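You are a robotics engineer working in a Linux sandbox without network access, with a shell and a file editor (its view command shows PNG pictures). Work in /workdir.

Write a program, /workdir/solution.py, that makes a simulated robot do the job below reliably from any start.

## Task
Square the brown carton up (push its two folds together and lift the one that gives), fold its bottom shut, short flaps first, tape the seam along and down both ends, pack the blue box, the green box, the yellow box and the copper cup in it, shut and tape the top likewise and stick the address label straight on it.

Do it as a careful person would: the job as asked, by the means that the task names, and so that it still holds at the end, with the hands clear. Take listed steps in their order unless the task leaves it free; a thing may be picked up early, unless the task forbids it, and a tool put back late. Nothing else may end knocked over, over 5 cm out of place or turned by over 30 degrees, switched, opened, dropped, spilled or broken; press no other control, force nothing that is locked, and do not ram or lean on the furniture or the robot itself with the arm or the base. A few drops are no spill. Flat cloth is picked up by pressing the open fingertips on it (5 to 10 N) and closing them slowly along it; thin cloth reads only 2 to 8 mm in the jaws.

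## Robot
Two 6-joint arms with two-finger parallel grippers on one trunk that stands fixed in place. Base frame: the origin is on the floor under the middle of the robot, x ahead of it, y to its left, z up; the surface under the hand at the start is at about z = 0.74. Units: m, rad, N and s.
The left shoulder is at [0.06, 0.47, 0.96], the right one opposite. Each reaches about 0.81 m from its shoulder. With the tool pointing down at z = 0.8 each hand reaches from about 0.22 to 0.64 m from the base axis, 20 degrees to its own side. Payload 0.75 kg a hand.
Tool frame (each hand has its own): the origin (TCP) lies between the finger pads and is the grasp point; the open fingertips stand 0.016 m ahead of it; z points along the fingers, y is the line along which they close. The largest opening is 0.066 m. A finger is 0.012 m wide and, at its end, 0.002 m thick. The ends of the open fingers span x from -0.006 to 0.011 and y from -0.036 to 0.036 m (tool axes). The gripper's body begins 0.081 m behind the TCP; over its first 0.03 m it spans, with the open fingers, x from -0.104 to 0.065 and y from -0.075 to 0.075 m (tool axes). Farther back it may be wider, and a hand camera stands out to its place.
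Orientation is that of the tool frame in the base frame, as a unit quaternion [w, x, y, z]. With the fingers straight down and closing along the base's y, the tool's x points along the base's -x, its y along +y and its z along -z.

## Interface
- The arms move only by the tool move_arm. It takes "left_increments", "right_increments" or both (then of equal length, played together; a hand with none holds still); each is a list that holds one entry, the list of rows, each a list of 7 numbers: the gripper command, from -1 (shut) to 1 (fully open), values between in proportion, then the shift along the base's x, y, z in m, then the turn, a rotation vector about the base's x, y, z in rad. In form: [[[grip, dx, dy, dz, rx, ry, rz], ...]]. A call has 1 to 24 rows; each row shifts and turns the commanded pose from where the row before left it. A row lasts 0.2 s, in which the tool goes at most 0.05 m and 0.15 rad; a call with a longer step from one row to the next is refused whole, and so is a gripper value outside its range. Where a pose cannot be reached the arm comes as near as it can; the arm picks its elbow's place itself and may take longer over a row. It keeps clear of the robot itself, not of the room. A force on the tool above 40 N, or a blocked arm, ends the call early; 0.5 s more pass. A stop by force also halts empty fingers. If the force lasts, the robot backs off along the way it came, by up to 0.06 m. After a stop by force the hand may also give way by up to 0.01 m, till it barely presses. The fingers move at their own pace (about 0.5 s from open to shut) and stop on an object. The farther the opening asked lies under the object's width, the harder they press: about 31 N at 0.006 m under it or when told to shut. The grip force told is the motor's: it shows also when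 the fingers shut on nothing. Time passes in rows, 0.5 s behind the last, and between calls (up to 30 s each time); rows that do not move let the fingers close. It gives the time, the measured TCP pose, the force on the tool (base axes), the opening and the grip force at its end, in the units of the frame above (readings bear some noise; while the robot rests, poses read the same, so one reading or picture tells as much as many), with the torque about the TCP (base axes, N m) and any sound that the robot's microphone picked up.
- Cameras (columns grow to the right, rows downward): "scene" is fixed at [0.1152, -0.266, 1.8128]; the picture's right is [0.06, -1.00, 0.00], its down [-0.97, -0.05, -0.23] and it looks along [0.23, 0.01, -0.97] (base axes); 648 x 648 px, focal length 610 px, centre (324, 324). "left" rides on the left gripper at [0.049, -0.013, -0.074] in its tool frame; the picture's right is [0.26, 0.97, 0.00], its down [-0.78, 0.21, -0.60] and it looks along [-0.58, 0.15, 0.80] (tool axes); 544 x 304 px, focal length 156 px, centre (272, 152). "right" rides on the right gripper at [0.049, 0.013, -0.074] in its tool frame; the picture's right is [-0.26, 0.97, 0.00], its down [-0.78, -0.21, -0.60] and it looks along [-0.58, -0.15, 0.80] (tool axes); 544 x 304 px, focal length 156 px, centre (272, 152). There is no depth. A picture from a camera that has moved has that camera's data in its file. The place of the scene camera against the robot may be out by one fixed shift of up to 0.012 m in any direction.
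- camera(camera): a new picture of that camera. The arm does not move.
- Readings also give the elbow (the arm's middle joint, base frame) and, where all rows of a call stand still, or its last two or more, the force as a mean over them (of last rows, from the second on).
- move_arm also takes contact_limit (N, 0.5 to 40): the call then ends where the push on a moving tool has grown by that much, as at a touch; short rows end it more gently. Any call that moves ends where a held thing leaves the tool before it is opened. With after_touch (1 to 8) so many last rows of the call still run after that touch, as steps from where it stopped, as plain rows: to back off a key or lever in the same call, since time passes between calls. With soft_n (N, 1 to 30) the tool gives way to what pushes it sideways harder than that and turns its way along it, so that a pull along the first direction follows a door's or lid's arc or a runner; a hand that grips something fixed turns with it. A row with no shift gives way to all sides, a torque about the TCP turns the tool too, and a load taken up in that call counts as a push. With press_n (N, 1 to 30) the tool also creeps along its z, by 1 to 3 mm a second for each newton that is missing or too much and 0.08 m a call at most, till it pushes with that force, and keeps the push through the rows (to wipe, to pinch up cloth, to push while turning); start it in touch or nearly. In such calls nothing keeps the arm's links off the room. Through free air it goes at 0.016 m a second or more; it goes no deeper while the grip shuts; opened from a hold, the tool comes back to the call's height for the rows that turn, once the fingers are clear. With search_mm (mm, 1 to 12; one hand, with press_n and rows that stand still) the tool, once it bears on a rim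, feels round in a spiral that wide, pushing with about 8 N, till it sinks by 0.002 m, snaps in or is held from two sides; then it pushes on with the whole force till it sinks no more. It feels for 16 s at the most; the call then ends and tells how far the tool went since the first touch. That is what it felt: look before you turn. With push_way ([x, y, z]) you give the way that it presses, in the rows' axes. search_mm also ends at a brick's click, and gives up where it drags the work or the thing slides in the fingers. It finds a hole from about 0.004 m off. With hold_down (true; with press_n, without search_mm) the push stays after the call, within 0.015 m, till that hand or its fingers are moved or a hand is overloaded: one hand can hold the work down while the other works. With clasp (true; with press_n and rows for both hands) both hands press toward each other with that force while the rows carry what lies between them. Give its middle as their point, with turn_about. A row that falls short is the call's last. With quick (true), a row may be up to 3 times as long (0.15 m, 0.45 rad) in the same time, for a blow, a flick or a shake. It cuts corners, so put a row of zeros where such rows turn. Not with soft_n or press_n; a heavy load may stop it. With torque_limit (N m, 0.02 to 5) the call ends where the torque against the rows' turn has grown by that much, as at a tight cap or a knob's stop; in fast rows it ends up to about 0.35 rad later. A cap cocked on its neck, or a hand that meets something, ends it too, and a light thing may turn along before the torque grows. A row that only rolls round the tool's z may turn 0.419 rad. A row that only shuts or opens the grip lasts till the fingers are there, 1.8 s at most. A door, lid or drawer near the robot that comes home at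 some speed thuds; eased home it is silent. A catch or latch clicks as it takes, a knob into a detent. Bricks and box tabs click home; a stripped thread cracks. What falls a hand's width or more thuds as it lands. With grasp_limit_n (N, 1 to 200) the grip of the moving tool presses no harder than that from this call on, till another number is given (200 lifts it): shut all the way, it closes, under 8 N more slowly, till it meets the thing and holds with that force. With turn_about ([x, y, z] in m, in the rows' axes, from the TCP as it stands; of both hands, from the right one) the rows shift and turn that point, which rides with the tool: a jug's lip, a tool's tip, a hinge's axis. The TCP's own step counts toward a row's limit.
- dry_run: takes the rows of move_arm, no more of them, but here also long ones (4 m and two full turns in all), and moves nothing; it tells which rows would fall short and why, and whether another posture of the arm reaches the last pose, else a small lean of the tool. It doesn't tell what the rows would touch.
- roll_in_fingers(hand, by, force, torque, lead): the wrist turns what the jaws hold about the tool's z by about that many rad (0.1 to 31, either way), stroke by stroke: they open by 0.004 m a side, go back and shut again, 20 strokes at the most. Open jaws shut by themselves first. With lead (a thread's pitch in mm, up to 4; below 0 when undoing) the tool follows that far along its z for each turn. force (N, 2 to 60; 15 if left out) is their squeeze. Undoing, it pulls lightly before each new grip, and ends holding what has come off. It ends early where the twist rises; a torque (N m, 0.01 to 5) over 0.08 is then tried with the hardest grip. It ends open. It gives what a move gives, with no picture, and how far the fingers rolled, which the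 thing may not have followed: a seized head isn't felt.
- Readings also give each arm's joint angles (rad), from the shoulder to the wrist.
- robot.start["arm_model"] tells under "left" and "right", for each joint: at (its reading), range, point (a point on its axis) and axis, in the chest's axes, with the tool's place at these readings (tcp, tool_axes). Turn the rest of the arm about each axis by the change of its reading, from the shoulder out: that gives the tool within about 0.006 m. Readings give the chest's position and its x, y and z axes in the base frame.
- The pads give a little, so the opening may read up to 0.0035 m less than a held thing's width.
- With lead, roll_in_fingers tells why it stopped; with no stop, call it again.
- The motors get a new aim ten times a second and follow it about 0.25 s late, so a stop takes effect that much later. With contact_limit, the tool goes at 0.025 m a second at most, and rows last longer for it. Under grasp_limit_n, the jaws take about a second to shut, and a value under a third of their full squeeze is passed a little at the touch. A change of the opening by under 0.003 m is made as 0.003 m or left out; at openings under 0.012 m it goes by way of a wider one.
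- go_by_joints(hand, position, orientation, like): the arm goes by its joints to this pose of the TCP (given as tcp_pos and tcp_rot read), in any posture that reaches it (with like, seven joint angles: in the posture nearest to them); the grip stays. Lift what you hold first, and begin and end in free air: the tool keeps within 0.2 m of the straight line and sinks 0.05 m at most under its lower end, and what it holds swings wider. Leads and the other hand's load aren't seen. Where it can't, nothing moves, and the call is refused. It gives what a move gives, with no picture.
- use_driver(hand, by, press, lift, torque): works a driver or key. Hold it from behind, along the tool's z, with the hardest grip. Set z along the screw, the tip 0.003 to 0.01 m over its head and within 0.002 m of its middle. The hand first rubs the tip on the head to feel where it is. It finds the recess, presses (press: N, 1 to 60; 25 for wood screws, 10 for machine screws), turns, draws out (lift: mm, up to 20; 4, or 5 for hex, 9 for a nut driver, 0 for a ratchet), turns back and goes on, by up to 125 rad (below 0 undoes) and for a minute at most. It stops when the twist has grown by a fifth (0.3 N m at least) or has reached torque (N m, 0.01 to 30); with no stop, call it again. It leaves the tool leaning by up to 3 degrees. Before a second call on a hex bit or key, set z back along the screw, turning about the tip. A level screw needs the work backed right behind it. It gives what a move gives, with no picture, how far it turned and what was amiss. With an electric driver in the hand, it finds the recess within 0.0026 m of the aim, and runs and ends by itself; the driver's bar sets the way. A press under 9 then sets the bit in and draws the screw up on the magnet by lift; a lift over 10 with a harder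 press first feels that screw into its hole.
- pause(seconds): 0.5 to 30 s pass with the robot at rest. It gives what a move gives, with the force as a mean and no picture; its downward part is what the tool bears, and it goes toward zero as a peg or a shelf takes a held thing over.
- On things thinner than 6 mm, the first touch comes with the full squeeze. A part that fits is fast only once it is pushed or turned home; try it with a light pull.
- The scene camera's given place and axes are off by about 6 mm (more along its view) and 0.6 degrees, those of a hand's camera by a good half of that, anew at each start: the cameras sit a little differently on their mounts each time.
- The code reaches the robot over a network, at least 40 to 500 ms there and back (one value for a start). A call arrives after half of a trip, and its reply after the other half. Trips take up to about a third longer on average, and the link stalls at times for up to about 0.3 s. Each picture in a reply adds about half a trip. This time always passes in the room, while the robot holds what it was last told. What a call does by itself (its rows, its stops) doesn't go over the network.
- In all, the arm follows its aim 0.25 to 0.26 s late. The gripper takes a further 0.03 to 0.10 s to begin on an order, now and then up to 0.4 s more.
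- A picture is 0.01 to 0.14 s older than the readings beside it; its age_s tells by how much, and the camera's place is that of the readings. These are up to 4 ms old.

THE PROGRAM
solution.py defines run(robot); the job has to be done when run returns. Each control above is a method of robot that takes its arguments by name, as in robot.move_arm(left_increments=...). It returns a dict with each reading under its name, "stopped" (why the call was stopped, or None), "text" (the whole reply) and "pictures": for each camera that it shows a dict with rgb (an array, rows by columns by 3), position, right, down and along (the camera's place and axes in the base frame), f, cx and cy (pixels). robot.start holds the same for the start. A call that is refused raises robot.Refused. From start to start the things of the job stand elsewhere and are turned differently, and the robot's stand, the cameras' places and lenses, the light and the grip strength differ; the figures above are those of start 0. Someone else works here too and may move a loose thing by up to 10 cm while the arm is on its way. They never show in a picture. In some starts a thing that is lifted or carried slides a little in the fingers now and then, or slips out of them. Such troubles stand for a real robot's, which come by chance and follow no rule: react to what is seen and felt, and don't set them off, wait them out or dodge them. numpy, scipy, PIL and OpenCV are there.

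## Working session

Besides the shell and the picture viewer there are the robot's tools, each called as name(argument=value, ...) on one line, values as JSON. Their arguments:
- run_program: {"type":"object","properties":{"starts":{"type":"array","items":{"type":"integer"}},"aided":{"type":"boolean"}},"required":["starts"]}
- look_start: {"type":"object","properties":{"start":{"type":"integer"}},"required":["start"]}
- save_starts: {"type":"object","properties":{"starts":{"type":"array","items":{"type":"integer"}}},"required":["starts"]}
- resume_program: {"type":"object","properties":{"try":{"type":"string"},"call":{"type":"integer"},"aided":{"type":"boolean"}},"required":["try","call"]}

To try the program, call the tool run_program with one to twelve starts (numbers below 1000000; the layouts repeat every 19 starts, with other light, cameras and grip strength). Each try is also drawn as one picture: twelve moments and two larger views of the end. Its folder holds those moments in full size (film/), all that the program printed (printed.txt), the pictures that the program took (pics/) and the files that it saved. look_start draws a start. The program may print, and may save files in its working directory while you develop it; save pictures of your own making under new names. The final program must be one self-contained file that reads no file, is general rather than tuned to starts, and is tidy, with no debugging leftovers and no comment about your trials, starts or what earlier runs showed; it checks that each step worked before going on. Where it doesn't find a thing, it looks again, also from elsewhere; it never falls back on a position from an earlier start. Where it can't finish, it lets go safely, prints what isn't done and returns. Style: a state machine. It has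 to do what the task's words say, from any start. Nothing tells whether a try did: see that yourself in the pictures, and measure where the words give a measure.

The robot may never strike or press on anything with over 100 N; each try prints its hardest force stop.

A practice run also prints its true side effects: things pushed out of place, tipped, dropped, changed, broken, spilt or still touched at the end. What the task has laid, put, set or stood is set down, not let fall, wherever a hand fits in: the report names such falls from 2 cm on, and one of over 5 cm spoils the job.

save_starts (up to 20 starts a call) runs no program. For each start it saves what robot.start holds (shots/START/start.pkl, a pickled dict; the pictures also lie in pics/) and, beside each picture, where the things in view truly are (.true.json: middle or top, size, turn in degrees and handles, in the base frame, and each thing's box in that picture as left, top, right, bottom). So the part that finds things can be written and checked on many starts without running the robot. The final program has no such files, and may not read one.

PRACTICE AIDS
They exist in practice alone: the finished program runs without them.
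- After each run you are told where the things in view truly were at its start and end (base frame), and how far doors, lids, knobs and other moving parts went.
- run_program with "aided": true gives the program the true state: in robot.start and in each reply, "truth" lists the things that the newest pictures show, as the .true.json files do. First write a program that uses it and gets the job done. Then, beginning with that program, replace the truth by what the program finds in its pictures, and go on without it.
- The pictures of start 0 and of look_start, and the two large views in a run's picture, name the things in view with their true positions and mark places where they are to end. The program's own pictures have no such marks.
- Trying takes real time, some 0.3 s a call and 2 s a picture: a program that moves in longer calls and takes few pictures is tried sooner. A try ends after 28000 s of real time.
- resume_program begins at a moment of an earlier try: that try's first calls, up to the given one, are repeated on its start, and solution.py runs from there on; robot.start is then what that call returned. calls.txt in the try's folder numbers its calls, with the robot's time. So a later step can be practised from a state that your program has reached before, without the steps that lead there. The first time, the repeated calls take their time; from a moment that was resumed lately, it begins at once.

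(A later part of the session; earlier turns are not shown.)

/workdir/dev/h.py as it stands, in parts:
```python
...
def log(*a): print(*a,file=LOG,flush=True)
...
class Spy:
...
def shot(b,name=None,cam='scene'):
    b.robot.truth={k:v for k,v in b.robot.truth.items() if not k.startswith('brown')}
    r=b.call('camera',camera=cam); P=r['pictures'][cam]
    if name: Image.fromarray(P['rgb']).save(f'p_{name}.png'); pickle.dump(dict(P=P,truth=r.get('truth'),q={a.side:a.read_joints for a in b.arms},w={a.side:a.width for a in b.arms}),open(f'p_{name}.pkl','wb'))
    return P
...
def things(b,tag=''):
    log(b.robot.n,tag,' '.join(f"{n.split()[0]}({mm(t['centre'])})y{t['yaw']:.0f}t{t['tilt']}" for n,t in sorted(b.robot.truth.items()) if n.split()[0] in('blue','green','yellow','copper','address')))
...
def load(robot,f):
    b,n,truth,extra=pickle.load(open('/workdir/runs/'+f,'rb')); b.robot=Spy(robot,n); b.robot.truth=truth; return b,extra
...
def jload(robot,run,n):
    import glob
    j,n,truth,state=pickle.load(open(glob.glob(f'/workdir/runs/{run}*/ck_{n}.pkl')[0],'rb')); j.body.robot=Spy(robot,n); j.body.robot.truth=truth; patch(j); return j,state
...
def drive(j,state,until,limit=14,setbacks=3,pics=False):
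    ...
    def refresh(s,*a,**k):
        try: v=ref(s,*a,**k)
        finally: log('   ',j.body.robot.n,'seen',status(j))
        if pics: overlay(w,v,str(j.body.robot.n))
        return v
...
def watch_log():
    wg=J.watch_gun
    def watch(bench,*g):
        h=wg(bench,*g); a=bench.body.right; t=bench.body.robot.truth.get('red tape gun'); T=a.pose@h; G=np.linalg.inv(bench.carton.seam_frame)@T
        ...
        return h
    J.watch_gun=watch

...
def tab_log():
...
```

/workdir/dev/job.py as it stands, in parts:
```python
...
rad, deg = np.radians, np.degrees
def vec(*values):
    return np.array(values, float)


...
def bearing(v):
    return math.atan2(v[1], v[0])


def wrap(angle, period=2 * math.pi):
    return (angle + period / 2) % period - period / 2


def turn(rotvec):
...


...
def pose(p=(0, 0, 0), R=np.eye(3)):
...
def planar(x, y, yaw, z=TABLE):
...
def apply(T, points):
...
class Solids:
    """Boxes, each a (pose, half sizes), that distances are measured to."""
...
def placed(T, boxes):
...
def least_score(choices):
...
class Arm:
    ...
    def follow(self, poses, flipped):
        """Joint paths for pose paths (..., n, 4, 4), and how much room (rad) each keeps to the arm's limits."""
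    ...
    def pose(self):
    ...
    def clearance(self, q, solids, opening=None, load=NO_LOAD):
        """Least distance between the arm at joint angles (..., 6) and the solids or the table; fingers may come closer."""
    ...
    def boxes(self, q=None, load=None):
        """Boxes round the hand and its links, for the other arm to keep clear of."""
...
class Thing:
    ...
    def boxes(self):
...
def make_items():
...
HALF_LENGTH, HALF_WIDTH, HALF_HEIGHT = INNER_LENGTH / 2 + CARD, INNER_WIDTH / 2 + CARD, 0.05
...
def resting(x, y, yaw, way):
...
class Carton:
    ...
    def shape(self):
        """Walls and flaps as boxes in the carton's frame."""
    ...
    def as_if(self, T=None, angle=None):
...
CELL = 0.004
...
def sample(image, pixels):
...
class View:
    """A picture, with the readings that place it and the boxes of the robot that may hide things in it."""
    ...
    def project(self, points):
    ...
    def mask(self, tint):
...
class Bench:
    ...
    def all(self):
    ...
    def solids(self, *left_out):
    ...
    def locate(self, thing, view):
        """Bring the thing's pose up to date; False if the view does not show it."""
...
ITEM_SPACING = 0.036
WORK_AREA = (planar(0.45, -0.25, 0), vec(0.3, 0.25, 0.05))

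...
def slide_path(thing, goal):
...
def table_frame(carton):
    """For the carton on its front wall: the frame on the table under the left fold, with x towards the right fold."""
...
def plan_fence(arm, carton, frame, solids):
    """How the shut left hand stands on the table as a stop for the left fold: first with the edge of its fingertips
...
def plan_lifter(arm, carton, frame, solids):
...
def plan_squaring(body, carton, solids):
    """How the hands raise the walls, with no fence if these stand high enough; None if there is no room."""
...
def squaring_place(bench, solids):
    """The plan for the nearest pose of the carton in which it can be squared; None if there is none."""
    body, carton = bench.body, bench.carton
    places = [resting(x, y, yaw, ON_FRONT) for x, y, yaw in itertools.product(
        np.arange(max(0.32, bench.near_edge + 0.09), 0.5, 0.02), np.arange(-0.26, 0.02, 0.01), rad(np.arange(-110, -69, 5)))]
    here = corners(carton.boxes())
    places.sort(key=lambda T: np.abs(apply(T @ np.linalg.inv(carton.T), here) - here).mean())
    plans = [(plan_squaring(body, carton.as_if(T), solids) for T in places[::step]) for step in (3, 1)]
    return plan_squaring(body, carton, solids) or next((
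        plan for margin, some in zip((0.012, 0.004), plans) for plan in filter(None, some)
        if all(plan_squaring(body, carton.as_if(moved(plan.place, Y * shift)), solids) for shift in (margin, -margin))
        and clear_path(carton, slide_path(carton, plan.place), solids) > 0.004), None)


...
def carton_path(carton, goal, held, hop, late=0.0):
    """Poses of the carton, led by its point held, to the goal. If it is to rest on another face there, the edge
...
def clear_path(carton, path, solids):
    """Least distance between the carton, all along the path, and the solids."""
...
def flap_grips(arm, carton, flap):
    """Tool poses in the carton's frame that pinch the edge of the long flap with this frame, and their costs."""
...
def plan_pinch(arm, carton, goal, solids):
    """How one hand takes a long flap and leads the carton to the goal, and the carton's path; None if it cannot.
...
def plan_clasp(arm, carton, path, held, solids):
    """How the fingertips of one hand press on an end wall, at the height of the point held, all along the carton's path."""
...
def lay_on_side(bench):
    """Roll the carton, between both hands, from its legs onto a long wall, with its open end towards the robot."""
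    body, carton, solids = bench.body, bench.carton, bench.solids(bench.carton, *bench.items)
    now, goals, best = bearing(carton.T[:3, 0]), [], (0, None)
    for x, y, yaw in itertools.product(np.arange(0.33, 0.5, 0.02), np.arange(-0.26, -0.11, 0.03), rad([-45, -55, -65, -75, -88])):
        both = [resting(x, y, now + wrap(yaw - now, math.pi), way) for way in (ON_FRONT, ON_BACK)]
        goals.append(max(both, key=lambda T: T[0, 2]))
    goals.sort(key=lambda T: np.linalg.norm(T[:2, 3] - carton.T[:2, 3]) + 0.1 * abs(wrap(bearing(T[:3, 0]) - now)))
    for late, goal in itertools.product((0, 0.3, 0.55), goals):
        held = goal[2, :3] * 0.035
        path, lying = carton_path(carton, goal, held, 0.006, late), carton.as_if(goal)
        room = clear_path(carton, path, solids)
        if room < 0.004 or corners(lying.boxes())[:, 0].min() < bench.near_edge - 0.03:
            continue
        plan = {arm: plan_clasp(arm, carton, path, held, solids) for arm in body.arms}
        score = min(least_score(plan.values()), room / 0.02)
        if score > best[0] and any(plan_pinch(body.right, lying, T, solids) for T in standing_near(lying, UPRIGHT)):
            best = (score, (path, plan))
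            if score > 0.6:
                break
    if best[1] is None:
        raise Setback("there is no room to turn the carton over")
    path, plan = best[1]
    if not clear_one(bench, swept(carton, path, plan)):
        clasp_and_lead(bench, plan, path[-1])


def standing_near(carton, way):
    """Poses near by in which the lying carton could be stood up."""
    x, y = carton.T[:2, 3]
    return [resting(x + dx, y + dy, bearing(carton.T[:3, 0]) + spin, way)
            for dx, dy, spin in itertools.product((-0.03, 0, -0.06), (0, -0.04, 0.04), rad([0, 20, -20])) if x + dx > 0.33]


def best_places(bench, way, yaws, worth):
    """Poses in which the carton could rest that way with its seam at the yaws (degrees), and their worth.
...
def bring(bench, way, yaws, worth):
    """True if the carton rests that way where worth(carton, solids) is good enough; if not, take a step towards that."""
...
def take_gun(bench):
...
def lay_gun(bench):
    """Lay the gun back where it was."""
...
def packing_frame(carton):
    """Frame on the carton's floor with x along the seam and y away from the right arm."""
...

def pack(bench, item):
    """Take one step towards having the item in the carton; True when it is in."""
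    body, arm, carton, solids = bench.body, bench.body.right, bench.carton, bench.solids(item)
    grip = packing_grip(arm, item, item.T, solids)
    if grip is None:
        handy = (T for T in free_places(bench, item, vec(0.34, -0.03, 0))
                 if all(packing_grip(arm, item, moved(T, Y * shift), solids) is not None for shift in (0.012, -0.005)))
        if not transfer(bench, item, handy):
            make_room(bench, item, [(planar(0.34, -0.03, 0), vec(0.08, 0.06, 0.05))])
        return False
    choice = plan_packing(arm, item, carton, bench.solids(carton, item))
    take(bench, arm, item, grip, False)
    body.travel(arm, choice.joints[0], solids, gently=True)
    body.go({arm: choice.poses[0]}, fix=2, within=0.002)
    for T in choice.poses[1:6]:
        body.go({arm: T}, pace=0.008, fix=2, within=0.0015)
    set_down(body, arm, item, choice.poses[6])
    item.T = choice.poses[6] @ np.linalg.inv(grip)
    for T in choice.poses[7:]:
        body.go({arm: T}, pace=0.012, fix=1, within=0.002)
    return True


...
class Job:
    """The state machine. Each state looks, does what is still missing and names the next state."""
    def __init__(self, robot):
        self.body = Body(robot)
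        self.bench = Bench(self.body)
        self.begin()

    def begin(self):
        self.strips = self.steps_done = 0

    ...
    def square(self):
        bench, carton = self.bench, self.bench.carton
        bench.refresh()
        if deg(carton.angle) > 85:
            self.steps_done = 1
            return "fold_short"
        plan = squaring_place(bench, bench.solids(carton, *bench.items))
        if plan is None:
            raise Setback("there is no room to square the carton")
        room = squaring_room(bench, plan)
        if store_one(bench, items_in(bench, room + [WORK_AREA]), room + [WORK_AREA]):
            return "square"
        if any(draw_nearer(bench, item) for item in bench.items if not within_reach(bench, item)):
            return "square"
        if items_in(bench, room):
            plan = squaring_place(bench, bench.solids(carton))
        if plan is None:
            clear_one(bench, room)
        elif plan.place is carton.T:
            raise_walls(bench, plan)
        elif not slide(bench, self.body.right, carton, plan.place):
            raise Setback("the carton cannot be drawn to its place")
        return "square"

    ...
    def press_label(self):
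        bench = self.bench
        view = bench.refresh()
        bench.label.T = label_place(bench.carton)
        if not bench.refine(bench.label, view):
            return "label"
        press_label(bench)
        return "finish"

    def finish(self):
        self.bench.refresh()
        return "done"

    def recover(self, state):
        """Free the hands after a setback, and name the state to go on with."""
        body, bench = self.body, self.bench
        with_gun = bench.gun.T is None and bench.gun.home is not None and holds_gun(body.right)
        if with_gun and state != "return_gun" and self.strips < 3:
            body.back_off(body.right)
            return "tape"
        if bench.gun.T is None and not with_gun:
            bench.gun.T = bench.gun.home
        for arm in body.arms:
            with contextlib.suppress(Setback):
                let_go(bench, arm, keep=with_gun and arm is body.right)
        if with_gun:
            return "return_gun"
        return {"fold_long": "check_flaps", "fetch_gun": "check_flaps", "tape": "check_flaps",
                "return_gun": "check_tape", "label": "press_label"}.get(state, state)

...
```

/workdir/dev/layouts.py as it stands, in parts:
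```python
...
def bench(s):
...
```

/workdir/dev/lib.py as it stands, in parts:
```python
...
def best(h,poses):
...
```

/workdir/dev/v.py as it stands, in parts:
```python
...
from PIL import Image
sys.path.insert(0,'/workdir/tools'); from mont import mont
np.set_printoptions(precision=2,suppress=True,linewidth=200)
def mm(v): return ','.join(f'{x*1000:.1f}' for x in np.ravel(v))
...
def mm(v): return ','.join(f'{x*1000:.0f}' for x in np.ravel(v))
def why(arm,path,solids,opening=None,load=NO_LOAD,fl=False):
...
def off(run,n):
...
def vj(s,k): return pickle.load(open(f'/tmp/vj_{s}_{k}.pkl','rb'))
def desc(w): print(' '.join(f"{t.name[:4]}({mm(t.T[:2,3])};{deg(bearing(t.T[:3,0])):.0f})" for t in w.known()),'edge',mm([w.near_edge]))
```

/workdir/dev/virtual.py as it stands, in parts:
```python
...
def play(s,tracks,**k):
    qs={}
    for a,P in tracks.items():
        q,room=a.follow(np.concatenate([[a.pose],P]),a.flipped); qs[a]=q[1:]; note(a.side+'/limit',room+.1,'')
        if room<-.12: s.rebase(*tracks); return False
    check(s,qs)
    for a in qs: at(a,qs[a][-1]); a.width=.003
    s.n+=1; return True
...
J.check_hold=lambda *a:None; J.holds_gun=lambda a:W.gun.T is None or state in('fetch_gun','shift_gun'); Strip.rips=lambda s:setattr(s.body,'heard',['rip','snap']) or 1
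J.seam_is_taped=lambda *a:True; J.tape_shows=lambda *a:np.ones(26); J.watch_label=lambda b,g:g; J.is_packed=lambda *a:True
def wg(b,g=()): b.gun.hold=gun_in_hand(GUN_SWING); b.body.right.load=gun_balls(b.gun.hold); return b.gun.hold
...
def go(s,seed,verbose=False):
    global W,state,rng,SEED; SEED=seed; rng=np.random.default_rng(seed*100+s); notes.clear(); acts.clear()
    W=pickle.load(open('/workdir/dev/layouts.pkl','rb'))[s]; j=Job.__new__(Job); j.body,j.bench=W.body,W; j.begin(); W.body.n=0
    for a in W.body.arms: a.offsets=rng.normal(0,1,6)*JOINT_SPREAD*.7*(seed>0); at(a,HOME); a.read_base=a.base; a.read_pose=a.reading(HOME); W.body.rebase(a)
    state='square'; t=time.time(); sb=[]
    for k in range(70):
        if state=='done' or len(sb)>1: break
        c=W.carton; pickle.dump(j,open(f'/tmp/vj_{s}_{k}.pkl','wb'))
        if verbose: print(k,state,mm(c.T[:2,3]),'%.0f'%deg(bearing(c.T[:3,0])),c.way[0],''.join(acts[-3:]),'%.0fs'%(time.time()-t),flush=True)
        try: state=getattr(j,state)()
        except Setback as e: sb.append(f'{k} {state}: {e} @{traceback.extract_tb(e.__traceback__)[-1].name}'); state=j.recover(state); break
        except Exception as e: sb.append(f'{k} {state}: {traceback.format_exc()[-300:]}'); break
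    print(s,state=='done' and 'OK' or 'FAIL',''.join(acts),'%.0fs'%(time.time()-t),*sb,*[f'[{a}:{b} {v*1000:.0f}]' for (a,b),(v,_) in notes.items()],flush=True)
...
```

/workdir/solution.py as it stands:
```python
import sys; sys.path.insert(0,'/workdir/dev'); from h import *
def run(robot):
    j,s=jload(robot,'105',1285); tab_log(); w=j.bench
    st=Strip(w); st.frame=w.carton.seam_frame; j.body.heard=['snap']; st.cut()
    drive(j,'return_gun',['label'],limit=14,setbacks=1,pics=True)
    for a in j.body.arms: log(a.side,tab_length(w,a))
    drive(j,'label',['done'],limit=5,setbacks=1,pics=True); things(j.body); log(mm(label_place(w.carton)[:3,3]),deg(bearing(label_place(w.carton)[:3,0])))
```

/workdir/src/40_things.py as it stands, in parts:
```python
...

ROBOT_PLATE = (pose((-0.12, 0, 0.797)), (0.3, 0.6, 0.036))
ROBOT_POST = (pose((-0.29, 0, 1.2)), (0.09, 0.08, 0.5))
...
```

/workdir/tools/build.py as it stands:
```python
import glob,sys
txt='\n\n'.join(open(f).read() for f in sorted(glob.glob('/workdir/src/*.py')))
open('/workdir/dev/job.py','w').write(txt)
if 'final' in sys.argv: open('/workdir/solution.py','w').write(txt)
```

```bash
cd /workdir; cat > /tmp/t.py <<'EOF'
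from layouts import *
j=vj(7,0); w=j.bench; S=w.solids(w.carton,*w.items)
for x in(.31,.32,.33):
  for yaw in(-100,-95,-90):
    o=[]
    for y in np.arange(-.22,-.265,-.008):
        c=w.carton.as_if(resting(x,y,rad(yaw),ON_FRONT)); fr=table_frame(c)@pose(Y*-.035); l=plan_lifter(w.body.right,c,fr,S); f=plan_fence(w.body.left,c,fr,S)
        o.append(f"{S.gap(c.as_if(angle=rad(135)).boxes())*1000:.0f}/{l.score if l else -1:.1f}/{f.score if f else -1:.1f}")
    print(x,yaw,*o,mm([clear_path(w.carton,slide_path(w.carton,c.T),S)]))
EOF
tools/py /tmp/t.py
```

```text
0.31 -100 -5/0.3/0.3 -5/0.3/0.4 -5/0.3/0.3 -5/0.3/0.2 -5/0.3/0.1 -5/0.3/-0.0 2
0.31 -95 -0/1.0/0.3 -0/1.0/0.2 -0/1.0/0.4 -0/1.0/0.3 -0/1.0/0.2 -0/1.0/0.0 2
0.31 -90 1/0.3/0.3 3/0.3/0.3 8/0.3/0.2 8/0.6/0.1 8/0.8/-0.0 8/1.0/0.1 2
0.32 -100 3/0.6/-1.0 3/0.6/0.1 3/0.6/0.3 3/0.6/0.1 3/0.6/0.1 3/0.6/-1.0 2
0.32 -95 1/1.0/0.1 5/1.0/0.4 10/1.0/0.4 10/1.0/0.2 10/1.0/0.1 10/1.0/-1.0 2
0.32 -90 1/-1.0/0.3 1/-1.0/0.3 6/-1.0/0.2 13/0.3/0.0 17/0.3/0.2 18/0.5/0.1 -3
0.33 -100 6/0.9/-1.0 11/0.9/-1.0 13/0.9/-1.0 13/0.9/0.1 13/0.9/-0.0 13/0.9/-1.0 2
0.33 -95 4/0.6/0.0 8/0.6/0.3 13/0.6/0.3 18/0.7/0.2 20/0.9/-1.0 20/1.0/-1.0 1
0.33 -90 1/-1.0/0.3 2/-1.0/0.2 7/-1.0/0.1 14/-1.0/0.3 18/-1.0/0.1 22/-1.0/-1.0 -12
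```

```bash
cd /workdir; cat > /tmp/t.py <<'EOF'
from layouts import *
j=vj(7,0); w=j.bench; S=w.solids(w.carton,*w.items)
for x in (.32,.33):
  for y in(-.236,-.24,-.244):
    c=w.carton.as_if(resting(x,y,rad(-95),ON_FRONT)); print(x,y,bool(plan_squaring(w.body,c,S)),[mm([Solids(t.boxes()).gap(c.boxes())]) for t in (w.gun,w.feeder)],mm([Solids([ROBOT_PLATE]).gap(c.boxes())]),[mm([S.gap(w.carton.as_if(T).boxes())]) for T in slide_path(w.carton,c.T)])
EOF
tools/py /tmp/t.py
```

```text
0.32 -0.236 True ['5', '92'] 9 ['21', '8', '11', '5']
0.32 -0.24 True ['2', '96'] 9 ['21', '7', '11', '2']
0.32 -0.244 True ['2', '100'] 9 ['21', '6', '11', '2']
0.33 -0.236 True ['8', '91'] 9 ['21', '6', '9', '8']
0.33 -0.24 True ['4', '95'] 9 ['21', '5', '8', '4']
0.33 -0.244 True ['2', '99'] 9 ['21', '4', '7', '2']
```

```bash
cd /workdir; cat > /tmp/e.py <<'EOF'
import sys; sys.path.insert(0,'/workdir/tools'); from sub import *
sub('58','solids) > 0.004), None)','solids) > margin / 3), None)')
EOF
python3 /tmp/e.py && python3 tools/build.py && tools/vall 0 7 0
```

```text
0 OK (ly)(lg)sWpSpLT(ly)(lg)(lb)Cp(lg)(rg)(ly)(ry)(lb)(rb)(rc)pSpLTA 355s
7 FAIL s(rb)(lb)W 12s 5 fold_short: the carton cannot be brought to a place to work at @bring
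```

```bash
cd /workdir; cat > /tmp/t.py <<'EOF'
from layouts import *
j=vj(7,5); w=j.bench; desc(w); c=w.carton; S=w.solids(c,*w.items); print(mm([S.gap(c.boxes())]))
P=best_places(w,BOTTOM_UP,(-90,-80,-70,-54,-48,-42),j.folding_worth); print(len(P))
for sc,T in P[:6]+[(0,T) for T in standing_near(c,BOTTOM_UP)[:9]]:
    path=carton_path(c,T,LONG_HINGE*vec(0,int(np.sign(c.T[2,1])),c.upper_end),.01); print('%.1f'%sc,mm(T[:2,3]),'%.0f'%deg(bearing(T[:3,0])),[mm([Solids(b).gap([x for T in path[1:] for x in placed(T,c.shape())])]) for b in (w.feeder.boxes(),w.gun.boxes(),[ROBOT_PLATE])],[ (p:=plan_pinch(a,c,T,S)) and round(p[0].score,1) for a in w.body.arms])
import cProfile,pstats
j=vj(0,10)
for k in range(8,14):
    j=vj(0,k); print(k,j.bench.carton.way,j.bench.carton.rigid,end='; ')
EOF
tools/py /tmp/t.py
```

```text
cart(320,-235;-95) labe(435,39;-146) tape(452,-546;-20) gree(524,226;71) yell(277,112;-110) blue(340,302;0) copp(335,193;165) leaf(680,-254;0) edge 228
9
49
0.5 360,-160 -48 ['44', '125', '1'] [None, None]
0.5 360,-140 -48 ['31', '125', '1'] [None, None]
0.5 360,-160 -54 ['39', '125', '1'] [None, None]
0.5 360,-140 -42 ['34', '125', '2'] [None, None]
0.5 340,-160 -54 ['54', '125', '-10'] [None, None]
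0.5 340,-160 -70 ['27', '125', '-10'] [None, None]
8 (0, 0.1265) False; 9 (0, 0.1265) False; 10 (0, 0.1265) False; 11 (0, 0.1265) False; 12 (0, 0.1265) False; 13 (0, 0.1265) True; 
```

```bash
cd /workdir; cat > /tmp/e.py <<'EOF'
import sys; sys.path.insert(0,'/workdir/tools'); from sub import *
sub('60','(-0.03, 0, -0.06)','(-0.03, 0, -0.06, 0.03, 0.06)','''        held = goal[2, :3] * 0.035
''','''        if best[0] > (0.3 if late else 0.6):
            break
        held = goal[2, :3] * 0.035
''','''            best = (score, (path, plan))
            if score > 0.6:
                break
''','''            best = (score, (path, plan))
''','''        plan = {arm: plan_clasp(arm, carton, path, held, solids) for arm in body.arms}
''','''        plan = {body.left: plan_clasp(body.left, carton, path, held, solids)}
        if least_score(plan.values()) > best[0]:
            plan[body.right] = plan_clasp(body.right, carton, path, held, solids)
''')
sub('55','WORK_AREA = (planar(0.45, -0.25, 0), vec(0.3, 0.25, 0.05))','WORK_AREA = (planar(0.45, -0.25, 0), vec(0.3, 0.25, 0.05))')
EOF
python3 /tmp/e.py && python3 tools/build.py && tools/vall 0 7 0
```

```text
0 OK (ly)(lg)sWpSpLT(ly)(lg)(lb)Cp(lg)(rg)(ly)(ry)(lb)(rb)(rc)pSpLTA 141s
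7 FAIL s(rb)(lb)W 14s 5 fold_short: the carton cannot be brought to a place to work at @bring
```

```bash
cd /workdir; cat > /tmp/t.py <<'EOF'
from layouts import *
j=vj(7,5); w=j.bench; c=w.carton; S=w.solids(c,*w.items); print(c.T[:3,2])
side=int(np.sign(c.T[2,1]))
for T in standing_near(c,BOTTOM_UP)[::2]:
    path=carton_path(c,T,LONG_HINGE*vec(0,side,c.upper_end),.01); print(mm(T[:2,3]),'%.0f'%deg(bearing(T[:3,0])),mm([Solids(b).gap([x for T in path[1:] for x in placed(T,c.shape())]) for b in (w.feeder.boxes(),w.gun.boxes(),[ROBOT_PLATE])]),[ (p:=plan_pinch(a,c,T,S)) and round(p[0].score,1) for a in w.body.arms],end=' | ')
T=standing_near(c,BOTTOM_UP)[0]; path=carton_path(c,T,LONG_HINGE*vec(0,side,c.upper_end),.01); a=w.body.right
flap = c.flap(True, c.upper_end, side) @ pose(R=turn(X * c.upper_end * rad(-12))); g,co=flap_grips(a,c,flap); away=pose(flap[:3,2]*.04)
P=np.concatenate([[path[0]@away],path,[T@away]])[None]@g[:,None]
for fl in(0,1):
    q,room=a.follow(P,fl); gap=a.clearance(q,S,.05).min(1); k=np.argmax(np.minimum(room/.3,gap/.018)); print('\n',room[k],gap[k],mm(P[k,0,:3,3]),P[k,0,:3,2]); why(a,P[k],S,.05,fl=fl)
EOF
tools/py /tmp/t.py
```

```text
[-1.    0.09  0.  ]
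350,-235 -95 78,125,2 [None, None] | 350,-235 -115 75,125,-5 [None, None] | 350,-275 -75 84,92,2 [None, None] | 350,-195 -95 39,125,2 [None, None] | 350,-195 -115 50,125,-5 [None, None] | 380,-235 -75 57,124,3 [None, None] | 380,-275 -95 84,93,2 [None, None] | 380,-275 -115 84,94,2 [None, None] | 380,-195 -75 18,125,3 [None, None] | 
 0.44138712365276 0.01780184291938263 164,-251,917 [ 0.97 -0.09 -0.21]
 spare 353,368,368,365,342,310,279,255,221,181,139,94,96,71 
 gap 26,18,28,84,132,164,180,187,205,219,212,196,196,194
 q4 -62,-70,-69,-69,-63,-52,-40,-29,-16,-6,1,6,6,6
 q5 89,84,85,79,73,71,72,76,74,77,84,93,93,101
 q6 69,71,69,50,31,14,-0,-9,-29,-45,-54,-60,-60,-60

 -0.04773697135477639 0.01670827933186119 161,-286,917 [ 0.92 -0.34 -0.2 ]
 spare 341,353,354,351,329,299,270,248,214,176,134,90,92,68 
 gap 25,17,27,82,130,162,178,185,203,218,210,194,193,192
 q4 130,122,122,121,124,131,140,149,156,164,169,173,173,173
 q5 -94,-89,-91,-87,-85,-84,-86,-89,-86,-88,-93,-100,-100,-108
 q6 68,69,67,48,30,13,1,-8,-26,-41,-52,-60,-60,-62
```

```bash
cd /workdir; sed -i 's/(0.3, 0.6, 0.036))/(0.297, 0.6, 0.036))/' src/40_things.py; python3 tools/build.py && tools/vall 0 7; cat src/62_flaps.py src/80_label.py
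```

```text
7 OK s(rb)(lb)WppSpLTCp(lg)(rg)(ry)(ry)(lb)(rb)(lc)(rc)pSpLTA 78s
# ---------------------------------------------------------------- folding flaps

# The way of the shut fingertips round a short flap's hinge: inwards, upwards and their tilt. The card springs back
# by some 60 degrees, so the flap is bent that far into the carton.
SHORT_STROKE = [(-0.035, 0.11, 45), (-0.03, 0.04, 45), (-0.005, 0.048, 45), (0.02, 0.043, 45), (0.03, 0.02, 45),
                (0.031, 0.001, 43), (0.027, -0.014, 36), (0.023, -0.017, 30), (0.02, -0.02, 24), (0.0175, -0.023, 18),
                (0.024, -0.004, 28), (0.012, 0.045, 32), (-0.02, 0.11, 35)]
DEEPEST = 9
STRADDLE, HOLDING_DOWN = 0.053, 15


def plan_short_flaps(body, carton, solids):
    plan = {}
    for arm in body.arms:
        out, hinge = X * arm.sign, X * arm.sign * SHORT_HINGE[0] + Z * (SHORT_HINGE - LONG_HINGE)
        path = [carton.seam_frame @ tips_at(hinge - out * inwards + Z * up, leaning(-out, rad(tilt))) for inwards, up, tilt in SHORT_STROKE]
        plan[arm] = arm.choose([path], 0, solids, 0)
    return plan


def fold_short_flaps(bench, plan):
    """Both hands fold the two short flaps at once, so that the carton stays where it is."""
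    body = bench.body
    for arm, choice in plan.items():
        body.reach(arm, choice, 0, bench.solids())
    bench.confirm(bench.carton)
    body.go({arm: choice.poses[1] for arm, choice in plan.items()}, fix=1, within=0.002)
    for i in range(2, len(SHORT_STROKE)):
        step = body.move if DEEPEST - 1 <= i <= DEEPEST + 1 else body.go
        step({arm: choice.poses[i] for arm, choice in plan.items()},
             pace=0.006 if i <= DEEPEST else 0.015, spin=0.04, fix=int(i != DEEPEST or not bench.carton.rigid), within=0.0015)
    bench.carton.set_flaps(bench.carton.short, SQUARE)


def long_stroke(frame, side, onwards, R, outset):
    """The way of the shut fingertips round a long flap's hinge, from outset (degrees) outside till it is shut.
    Both hands push at one place along the seam, so that the carton does not turn; at the end they may go onwards."""
    path = []
    for angle in rad([-outset, -10, 15, 35, 55, 70, 80, 90]):
        tip = vec(np.interp(deg(angle), (55, 90), (0, onwards)) - 0.055, side * (LONG_HINGE[1] - 0.05 * math.sin(angle) + 0.005 * math.cos(angle)),
                  0.05 * math.cos(angle) + 0.005 * math.sin(angle))
        path.append(frame @ tips_at(tip, R))
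    return [moved(path[0], Z * 0.075), *path]


def plan_long_flaps(body, carton, solids):
    """The right hand folds the near flap. The left folds the far one, then opens across the seam to hold both."""
    frame, tilts = carton.seam_frame, rad([38, 44, 50, 58])
    far = [long_stroke(frame, 1, 0, leaning(heading(rad(-18)), tilt), 45) for tilt in tilts]
    near = [long_stroke(frame, -1, 0.03, leaning(heading(rad(115)), tilt) @ turn(Z * rad(-60)), 30) for tilt in rad([30, 20])]
    far = [path + [moved(path[-1], Z * 0.003 - path[-1][:3, 1] * STRADDLE / 2)] for path in far]
    near = [path + [moved(path[-1], Z * 0.06 - frame[:3, 1] * 0.06)] for path in near]
    return {body.left: body.left.choose(far, 0.4 * np.abs(tilts - tilts[1]), solids, STRADDLE),
            body.right: body.right.choose(near, 0, solids, 0)}


def fold_long_flaps(bench, plan):
    """Shut the long flaps and leave the left hand on them."""
    body, carton = bench.body, bench.carton
    left, right = body.arms
    for arm, choice in plan.items():
        body.reach(arm, choice, 0, bench.solids())
    bench.confirm(carton)
    for i in range(1, len(plan[left].poses) - 1):
        body.go({arm: choice.poses[i] for arm, choice in plan.items()}, pace=0.02 if i == 1 else 0.006, fix=1, within=0.0015)
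    planned = carton.seam_frame
    carton.set_flaps(carton.long, SQUARE)
    bench.glance()
    astride = moved(plan[left].poses[-1], planned[:3, 1] * (apply(np.linalg.inv(planned), apply(carton.seam_frame, X * -0.06))[1]))
    for T, left.opening in zip(between(left.aim, astride, 4), np.linspace(0, STRADDLE, 5)[1:]):
        body.go({left: T})
    body.go({left: left.aim}, fix=1, within=0.002)
    body.press(left, -Z, HOLDING_DOWN, wait=8, hold_down=True)
    body.go({right: plan[right].poses[-1]})
# ---------------------------------------------------------------- labelling

# The fingertips hold the label this far from its middle; it goes on the top this far from the seam, towards the front.
LABEL_HELD, LABEL_ASIDE = 0.044, 0.028
LABEL_OPENING, LETTING_GO = 0.03, 0.012
LABEL_DROOP = rad(14)


def label_place(carton):
    """Where the label is to lie; its x points to the end that the left hand holds."""
    frame = carton.seam_frame
    return moved(frame @ pose(Z * CARD / 2, turn(Z * math.pi)), carton.T[:3, 1] * -LABEL_ASIDE)


def laying_path(place, grip):
    """The label's far end touches first; the hand comes down on an arc round it, lets go and draws back."""
    length = LABEL_HALF[0] + LABEL_HELD
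    shifts = [Z * height - X * 0.55 * min(height, 0.06) ** 2 / length for height in (0.1, 0.06, 0.04, 0.02, 0.006)]
    return [place @ moved(grip, shift) for shift in shifts + [(0, 0, 0.01), (0.03, 0, 0.012), (0.06, 0, 0.06)]]


def plan_label(arm, feeder, carton, solids):
    """How the hand takes the label off the feeder by its end, and how it lays it on the carton."""
    grips, costs = [], []
    for tilt, skew, flip in itertools.product(rad([26, 33, 40]), rad([0, 15, -15, 30, -30]), (1, -1)):
        grips.append(tips_at(X * LABEL_HELD, turn(-Y * tilt) @ turn(Z * skew) @ axes(-X, y=flip * Z)))
        costs.append(tilt - rad(26) + 0.5 * abs(skew))
    shifts = (0.04, 0, 0.04), (0.035, 0, 0), (0, 0, 0), (0.02, 0, 0.03), (0.04, 0, 0.14)
    taking = np.array([[feeder.label @ moved(grip, shift) for shift in shifts] for grip in grips])
    laying = np.array([laying_path(label_place(carton), grip) for grip in grips])
    costs = np.where(arm.hand_gap(laying, Solids(carton.boxes()), 0).min(1) > 0.002, costs, np.inf)
    plans = []
    for way in (False, True):
        scores = np.minimum(*(arm.rate(paths, solids, LABEL_OPENING, (way,))[0] for paths in (taking, laying))) - costs
        i = np.argmax(scores)
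        plans.append([arm.choose(paths[i:i + 1], costs[i], solids, LABEL_OPENING, (way,)) for paths in (taking, laying)])
    return max(plans, key=least_score)


def plan_dab(arm, point, solids, opening):
    """How the fingertips come down on a point, side by side across the label."""
    paths, costs = [], []
    for way, tilt in itertools.product((0, math.pi), rad([0, 12, -12, 24, -24])):
        paths.append([point @ tips_at(Z * height, leaning(heading(way), tilt)) for height in (0.025, 0.006)])
        costs.append(abs(tilt))
    return arm.choose(paths, np.array(costs), solids, opening, ways=(False,))


def dab(body, arm, choice, **options):
    body.go({arm: choice.poses[1]}, pace=0.01, fix=2, within=0.002)
    body.press(arm, -Z, 8, wait=8, **options)


def take_label(bench, taking):
    body, arm = bench.body, bench.body.left
    body.reach(arm, taking, LABEL_OPENING, bench.solids())
    for T in taking.poses[1:3]:
        body.go({arm: T}, pace=0.008, fix=3)
    body.grip(arm, 0)
    body.go({arm: list(taking.poses[3:])}, pace=0.008)
    arm.load = np.array([(0, 0, 0.06, 0.04)])


def watch_label(bench, grip):
    """The grip as the scene camera shows it: the label hangs from the fingers, and is thought of as bent level."""
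    arm, label = bench.body.left, bench.label
    level = arm.pose @ np.linalg.inv(grip)
    label.T = swung(level, arm.tip, level[:3, 1] * -(math.acos(abs(grip[2, 1])) + LABEL_DROOP))
    view = bench.look()
    adjust([view], [label], [pose_knob(label, "T", pose(arm.tip, level[:3, :3]), (0.003, 0.004, 0.001, 0.02, 0.1, 0.15))])
    if view.agreement(label, [])[0] < 0.3:
        raise Setback("the label is not seen in the hand")
    normal = label.T[:3, 2]
    return np.linalg.inv(swung(label.T, arm.tip, unit(np.cross(normal, Z)) * math.acos(normal[2]))) @ arm.pose


def lay_label(bench, laying):
    """The left hand lays the label down, and the right holds it there while the left lets go."""
    body, place = bench.body, label_place(bench.carton)
    left, right = body.arms
    body.travel(left, laying.joints[0], bench.solids(), gently=True)
    body.go({left: laying.poses[0]}, fix=2)
    path = laying_path(place, watch_label(bench, np.linalg.inv(place) @ moved(laying.poses[5], Z * -0.01)))
    left.load = NO_LOAD
    for T in path[:5]:
        body.go({left: T}, pace=0.006, fix=2)
    holding = plan_dab(right, place @ pose(X * -0.04), bench.solids(bench.carton) + left.boxes(), 0)
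    if holding:
        body.reach(right, holding, 0, bench.solids())
        dab(body, right, holding, hold_down=True)
    left.opening = LETTING_GO
    body.go({left: [path[5], path[5], path[5], path[6]]}, pace=0.004)
    body.go({left: path[7]}, pace=0.01, fix=1, within=0.005)
    if holding:
        body.go({right: holding.poses[0]}, fix=1, within=0.005)


def press_label(bench):
    """Dab the label down all over; wiping would drag the carton along."""
    body, arm, carton = bench.body, bench.body.right, bench.carton
    on_carton = np.linalg.inv(carton.T) @ bench.label.T
    for i, (opening, along) in enumerate(itertools.product((0.016, 0.054), np.linspace(-0.047, 0.047, 6))):
        if i % 3 == 2:
            bench.glance()
        choice = plan_dab(arm, carton.T @ on_carton @ pose(X * along), bench.solids(carton), opening)
        if choice is None:
            raise Setback("the label is out of reach")
        if np.abs(choice.joints[0] - arm.joints).max() > 0.5 or arm.opening != opening:
            body.reach(arm, choice, opening, bench.solids())
        body.go({arm: choice.poses[0]})
        dab(body, arm, choice)
        body.go({arm: choice.poses[0]})
```

```bash
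cd /workdir; cat src/45_seeing.py
```

```text
# ---------------------------------------------------------------- seeing

CELL = 0.004
GRID_X, GRID_Y = np.arange(0.1, 0.85, CELL), np.arange(-0.85, 0.55, CELL)
GRID = np.stack(np.meshgrid(GRID_X, GRID_Y, [TABLE], indexing="ij"), -1)[:, :, 0]
Edges = namedtuple("Edges", "index local pixels normals expected")


def rim(piece, eye):
    """The edges that make a part's outline as seen from the eye, in its unit shape."""
    hull = piece.hull
    front = hull.equations @ np.linalg.solve(piece.M, np.append(eye, 1)) > 0
    faces, opposite = np.nonzero(front[:, None] & ~front[hull.neighbors])
    return hull.points[hull.simplices[faces[:, None], (opposite[:, None] + (1, 2)) % 3]]


def entry(piece, eye, points):
    """At what share of the way from the eye to each point a part begins; infinite where the ray misses it."""
    planes = piece.hull.equations @ np.linalg.inv(piece.M)
    rate = (points - eye) @ planes[:, :3].T + 1e-12
    share = -(planes @ np.append(eye, 1)) / rate
    first, last = np.where(rate < 0, share, 0).max(1), np.where(rate > 0, share, np.inf).min(1)
    return np.where(first < last, first, np.inf)


def sample(image, pixels):
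    pixels = pixels.astype(np.float32).clip(-9, 9999)
    return cv2.remap(image, pixels[..., 0], pixels[..., 1], cv2.INTER_LINEAR)


class Camera:
    """Where a camera sits, in the base frame or on an arm's tool, and what white looks like to it."""

    def __init__(self, arm=None):
        self.arm, self.name = arm, arm.side if arm else "scene"
        self.mount = self.given = self.white = None


class View:
    """A picture, with the readings that place it and the boxes of the robot that may hide things in it."""

    def __init__(self, camera, picture, screens):
        self.camera, self.screens = camera, [part(T, half) for T, half in screens]
        self.focus, self.centre = picture["f"], vec(picture["cx"], picture["cy"]) - 0.5
        self.readings = camera.arm and (camera.arm.read_joints, camera.arm.read_pose)
        rgb = picture["rgb"].astype(np.float32)
        if camera.mount is None:
            given = pose(picture["position"], axes(picture["along"], x=picture["right"]))
            camera.mount = camera.given = np.linalg.inv(camera.arm.read_pose) @ given if camera.arm else given
            seen = self.on_table(rgb)[(GRID_X > 0.25) & (GRID_X < 0.55)].reshape(-1, 3)
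            light = seen.min(1)
            camera.white = np.median(seen[light >= np.quantile(light[light > 0], 0.85)], 0)
        self.rgb = cv2.GaussianBlur(rgb / camera.white, (0, 0), 0.6)
        self.hsv = cv2.cvtColor(self.rgb, cv2.COLOR_RGB2HSV)
        self.hsv[..., 0] = (self.hsv[..., 0] + 60) % 360 - 60

    @property
    def T(self):
        return self.camera.arm.true_pose(*self.readings) @ self.camera.mount if self.readings else self.camera.mount

    def project(self, points):
        seen = apply(np.linalg.inv(self.T), points)
        return self.centre + self.focus * seen[..., :2] / seen[..., 2:].clip(1e-4)

    def mask(self, tint):
        return ((self.hsv >= tint.low) & (self.hsv <= tint.high)).all(-1).astype(np.float32)

    def on_table(self, image):
        """The picture laid onto the table's grid."""
        return sample(image, self.project(GRID))

    def cover(self, piece, origin, shape):
        """The cells of a grid on the table that a part hides."""
        eye, points = self.T[:3, 3], apply(piece.M, piece.hull.points)
        shadow = eye + (points - eye) * ((eye[2] - TABLE) / (eye[2] - points[:, 2:]).clip(0.01))
        outline = cv2.convexHull(np.int32(16 * (shadow - origin)[:, 1::-1] / CELL))
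        return cv2.fillConvexPoly(np.zeros(shape, np.uint8), outline, 1, shift=4) > 0

    def outline(self, parts, others):
        """Points on the outline of the parts that ought to show: their part, their place on it and the way out."""
        T, eye, found = self.T, self.T[:3, 3], []
        for i, piece in enumerate(parts):
            for a, b in rim(piece, eye):
                rays = unit(apply(piece.M, [a, b]) - eye)
                normal = unit(np.cross(*rays))
                normal *= np.sign(normal @ (eye - apply(piece.M, piece.hull.points.mean(0))))
                count = math.ceil(np.linalg.norm(rays[1] - rays[0]) * self.focus / 4 - 0.25)
                found += [(i, *local, *normal) for local in a + (b - a) * (np.arange(count)[:, None] + 0.5) / max(count, 1)]
        found = np.array(found)
        index, local, normals = found[:, 0].astype(int), found[:, 1:4], found[:, 4:]
        points = on_parts(parts, index, local)
        beside = points + normals * 2.5 * np.linalg.norm(points - eye, axis=1, keepdims=True) / self.focus
        pixels = self.project(points)
        shows = ((pixels > 3) & (pixels < np.array(self.rgb.shape[1::-1]) - 4)).all(1)
        for piece in parts + others + self.screens:
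            alike = np.array([mine.tint == piece.tint for mine in parts])[index]
            shows &= entry(piece, eye, beside) > np.where(alike, 1e9, 0.99)
        return index[shows], local[shows], pixels[shows], unit(normals[shows] @ T[:3, :2])

    def edges(self, parts, others, reach):
        """Where the outline of the parts is in fact, if within reach (px) of where it is expected."""
        index, local, pixels, normals = self.outline(parts, others)
        found, open_ = np.zeros(len(index), bool), np.ones(len(index), bool)
        offsets = np.arange(-reach - 3, reach + 3.1, 0.5)
        for tint in {parts[i].tint for i in index}:
            mine = np.array([piece.tint == tint for piece in parts])[index]
            lines = pixels[mine, None] + normals[mine, None] * offsets[:, None]
            level, inside = sample(self.rgb, lines) @ tint.mix, sample(self.mask(tint), lines) > 0.4
            shaded = sample(self.mask(DARK) if self.readings and tint not in (DARK, WHITE) else 0 * self.rgb[..., 0], lines) > 0.5
            drop = level[:, 4:-8] - level[:, 8:-4]
            fits = (inside[:, 1:-11] | inside[:, 3:-9]) & ~inside[:, 12:] & ~shaded[:, 12:] & (drop > 0.04)
            rows, best = np.arange(len(drop)), np.where(fits, drop, 0).argmax(1).clip(1, drop.shape[1] - 2)
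            before, peak, after = (drop[rows, best + step] for step in (-1, 0, 1))
            shift = offsets[6 + best] + 0.25 * ((after - before) / (2 * peak - before - after).clip(1e-6)).clip(-2, 2)
            pixels[mine] += normals[mine] * shift[:, None]
            found[mine], open_[mine] = fits[rows, best], ~shaded[:, len(offsets) // 2 + 6]
        return Edges(index[found], local[found], pixels[found], normals[found], np.count_nonzero(open_ | found))

    def misses(self, parts, edges):
        return ((self.project(on_parts(parts, edges.index, edges.local)) - edges.pixels) * edges.normals).sum(1)

    def agreement(self, thing, others):
        """The share of the thing's outline that is seen where it should be, and how many points of it ought to show."""
        parts = thing.parts()
        edges = self.edges(parts, others, 3)
        return np.count_nonzero(np.abs(self.misses(parts, edges)) < 2) / max(edges.expected, 1), edges.expected

    def search(self, thing, poses, area, others):
        """Slide the thing, from each of the poses, over the area's cells; put it where its colours match best."""
        size, best, seen = 161, (0.0, poses[0]), {}
        taken = np.any([self.cover(piece, GRID[0, 0], area.shape) for piece in others] + [np.zeros_like(area)], 0)
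        for thing.T in poses:
            parts = thing.parts()
            origin = thing.T[:3, 3] - CELL * (size // 2)
            covers = [self.cover(piece, origin, (size, size)) for piece in parts]
            score = 0
            for tint in {piece.tint for piece in parts}:
                if tint not in seen:
                    seen[tint] = self.on_table(self.mask(tint)) * ~taken
                inside = np.zeros((size, size), bool)
                for piece, cover in zip(parts, covers):
                    inside[cover] = piece.tint == tint
                around = cv2.dilate(np.uint8(inside), np.ones((9, 9))) > inside
                kernel = np.float32(inside / max(inside.sum(), 1) - around / max(around.sum(), 1))
                score = score + cv2.filter2D(seen[tint], -1, kernel, borderType=cv2.BORDER_CONSTANT)
            cell = np.unravel_index(np.argmax(score * area), area.shape)
            if score[cell] > best[0]:
                best = (score[cell], moved(thing.T, flat(GRID[cell] - thing.T[:3, 3])))
        thing.T = best[1]
        return best[0]


def on_parts(parts, index, local):
    M = np.array([piece.M for piece in parts])[index]
    return np.einsum("nij,nj->ni", M[:, :3, :3], local) + M[:, :3, 3]


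# Something that a fit may change: put(values) sets it, now holds its present values, spread tells how large they likely are.
Knob = namedtuple("Knob", "put now spread")


def number_knob(owner, name, spread, expected):
    return Knob(lambda values: setattr(owner, name, expected + values.reshape(np.shape(expected))),
                np.atleast_1d(getattr(owner, name) - expected), np.atleast_1d(spread))


def flap_knob(flaps, key, spread):
    present = flaps[key]
    return Knob(lambda values: flaps.update({key: present + values[0]}), np.zeros(1), vec(spread))


def pose_knob(owner, name, frame, spread, expected=None):
    """Shifts along and turns about the axes of the frame, away from the expected pose (or the present one)."""
    present = np.linalg.inv(frame) @ getattr(owner, name)
    start = present if expected is None else np.linalg.inv(frame) @ expected
    now = present @ np.linalg.inv(start)
    return Knob(lambda values: setattr(owner, name, frame @ pose(values[:3], turn(values[3:])) @ start),
                np.r_[now[:3, 3], turn_of(now[:3, :3])], np.array(spread))


def table_knob(thing):
    return pose_knob(thing, "T", pose(thing.T[:3, 3]), (0.04, 0.04, 0, 0, 0, 0.2))


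def adjust(views, things, knobs, others=(), reaches=(10, 5, 3)):
    """Turn the knobs till the things' outlines lie on the edges seen in the views."""
    spread = np.concatenate([knob.spread for knob in knobs])
    splits = np.cumsum([len(knob.spread) for knob in knobs])[:-1]
    free = np.diag(spread)[spread > 0]
    x = np.concatenate([knob.now for knob in knobs])[spread > 0] / spread[spread > 0]

    def misses(values, sightings):
        for knob, mine in zip(knobs, np.split(values @ free, splits)):
            knob.put(mine)
        parts = {thing: thing.parts() for thing in things}
        return np.concatenate([view.misses(parts[thing], edges) for view, thing, edges in sightings])

    for reach in reaches:
        sightings = [(view, thing, view.edges(thing.parts(), [piece for other in (*things, *others) if other is not thing
                                                              for piece in other.parts()], reach))
                     for view in views for thing in things]
        now = misses(x, sightings)
        slope = np.column_stack([(misses(x + step, sightings) - now) / 1e-3 for step in 1e-3 * np.eye(len(x))])
        change = np.zeros(len(x))
        for width in reach * vec(1, 0.7, 0.5, 0.35, 0.25, 0.25, 0.25):
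            weighted = slope.T / (1 + ((now + slope @ change) / width) ** 2) / (reach / 2) ** 2
            change = -np.linalg.solve(weighted @ slope + np.eye(len(x)), weighted @ now + x)
        x += change
        misses(x, sightings)
```

```bash
cd /workdir; cat > /tmp/t.py <<'EOF'
from v import *
import glob,json
j=off('102',1065); w=j.bench
for f in sorted(glob.glob('/workdir/runs/102*/pics/*scene.png'))[-16:]:
    d=json.load(open(f[:-3]+'json')) if __import__('os').path.exists(f[:-3]+'json') else d0
    d0=d; cam=w.cameras[None]; P=dict(rgb=np.array(Image.open(f).convert('RGB')),f=d.get('f') or d['focal_px'],cx=324,cy=324); V=View(cam,P,[])
    pts=apply(packing_frame(w.carton),np.stack(np.meshgrid(np.arange(-.1,.101,.004),np.arange(-.065,.066,.004),[.02]),-1)[:,:,0]); px=V.project(pts)
    H=sample(V.hsv,px)
    print(f[-14:-10],[int(sample(V.mask(i.tint),px).sum()) for i in make_items()],np.histogram(H[...,0],[-10,5,10,14,18,22,26,30,36,42,60])[0])
EOF
ls runs/102*/pics | head -3; cat runs/102*/pics/$(ls runs/102*/pics | grep json | head -1) | head -c 400; tools/py /tmp/t.py
```

```text
1001_right.json
1001_right.png
1010_scene.json
{"position": [0.4274, -0.2466, 0.8503], "right": [-0.8678, 0.4933, 0.0591], "down": [0.2823, 0.3916, 0.8757], "along": [0.4089, 0.7767, -0.4792], "f": 156.1, "cx": 272.0, "cy": 152.0, "age_s": 0.132}1010 [36, 38, 0, 0] [   0    0    0    0    0    0    0 1256  163  181]
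1041 [35, 35, 0, 0] [   0    0    0    0    0    0    0 1242  159  199]
1090 [36, 36, 72, 0] [  1   0   0   0   0   0   3 929 165 320]
1139 [37, 40, 71, 132] [  1   0   0  14  67  46  16 784 174 315]
/934 [98, 0, 0, 0] [   0    0    0    0    0    0    0 1309   77  134]
/962 [98, 0, 0, 0] [   0    0    0    0    0    0    0 1313   79  131]
```

```bash
cd /workdir; cat > /tmp/e.py <<'EOF'
import sys; sys.path.insert(0,'/workdir/tools'); from sub import *
sub('70','''def pack(bench, item):
    """Take one step towards having the item in the carton; True when it is in."""''','''def is_packed(bench, view, item):
    """Whether the item is seen in the carton, or was put there and is not seen elsewhere."""
    frame = packing_frame(bench.carton)
    if not bench.locate(item, view):
        floor = view.project(apply(frame, np.stack(np.mgrid[-0.1:0.1:CELL, -0.065:0.065:CELL, 0.02:0.021], -1)[:, :, 0]))
        hue = sample(view.hsv[..., 0], floor)
        if (sample(view.mask(item.tint), floor) * (np.abs(hue - np.median(hue)) > 7)).sum() > 15:
            return True
    return (np.abs(apply(np.linalg.inv(frame), item.T[:3, 3])[:2]) < (HALF_LENGTH, HALF_WIDTH)).all()


def pack(bench, item):
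    """Take one step towards having the item in the carton."""''','''        return False
    choice = plan_packing''','''        return
    choice = plan_packing''','''within=0.002)
    return True''','''within=0.002)''')
sub('90','''        bench.refresh()
        if not bench.items:
            self.steps_done = 3
            return "fold_short"
        if bring(bench, UPRIGHT, range(-30, 11, 8), self.packing_worth) and pack(bench, bench.items[0]):
            bench.items.pop(0)
        return "pack"
''','''        view = bench.refresh()
        if bench.carton.way == UPRIGHT and is_packed(bench, view, bench.items[0]):
            bench.items.pop(0)
        if not bench.items:
            self.steps_done = 3
            return "fold_short"
        if bring(bench, UPRIGHT, range(-30, 11, 8), self.packing_worth):
            pack(bench, bench.items[0])
        return "pack"
''','''    def finish(self):
        self.bench.refresh()
        return "done"
''','''    def finish(self):
        bench, gun = self.bench, self.bench.gun
        bench.refresh()
        if np.linalg.norm((gun.T - gun.home)[:3, 3]) < 0.035 and abs(wrap(bearing(gun.T[:3, 0]) - bearing(gun.home[:3, 0]))) < rad(22):
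            return "done"
        take_gun(bench)
        lay_gun(bench)
        return "finish"
''','''        if with_gun and state != "return_gun" and self.strips < 3:''','''        if with_gun and state in ("fetch_gun", "tape") and self.strips < 3:''',
'''        if with_gun:
            return "return_gun"
''','''        if with_gun and state != "finish":
            return "return_gun"
        if with_gun:
            with contextlib.suppress(Setback):
                lay_gun(bench)
''','''        self.begin()

    def begin(self):
''','')
EOF
python3 /tmp/e.py && python3 tools/build.py; sed -i "s/J.is_packed=lambda \*a:True/J.is_packed=lambda b,v,i:i.T[2,3]>TABLE+i.half[2]+.003/; s/j.begin()/j.strips=j.steps_done=0/" dev/virtual.py
cat >> dev/h.py <<'EOF'

def acts_log():
    import os
    def wrapf(n):
        f=getattr(J,n)
        def g(bench,*a,**k):
            log('  >',bench.body.robot.n,n,*[getattr(x,'name',None) or x.side for x in a if isinstance(x,(Arm,Thing,Carton))]); return f(bench,*a,**k)
        setattr(J,n,g)
    for n in 'slide raise_walls pinch_and_lead clasp_and_lead take'.split(): wrapf(n)
def full(robot,run=None,n=None,until=('done',),setbacks=6,limit=120):
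    t=time.time(); acts_log(); watch_log(); tab_log()
    j,s=jload(robot,run,n) if run else (Job(Spy(robot)),'survey')
    drive(j,s,until,limit,setbacks); shot(j.body,'end'); things(j.body); log('real %.0f s'%(time.time()-t))
EOF
cat > tools/sm <<'EOF'
#!/bin/bash
# summary of the last N runs
for d in $(ls -d /workdir/runs/*|tail -${1:-1}); do echo "== $(basename $d)"; awk '/^[0-9]+ [a-z_]+$/{s=$2; if(s!=p)printf "%s:%s ",s,$1; p=s} /SETBACK|Error|recover failed|END|real |  ! |refused/{print "\n" substr($0,1,170); p=""} /heard.*(thud|crack|tear|clatter)/{print "\n" substr($0,1,90)}' $d/log.txt | grep -v '^$'; done
EOF
chmod +x tools/sm
cat > solution.py <<'EOF'
import sys; sys.path.insert(0,'/workdir/dev')
from h import *
def run(robot): full(robot)
EOF
```

```text
(no output)
```

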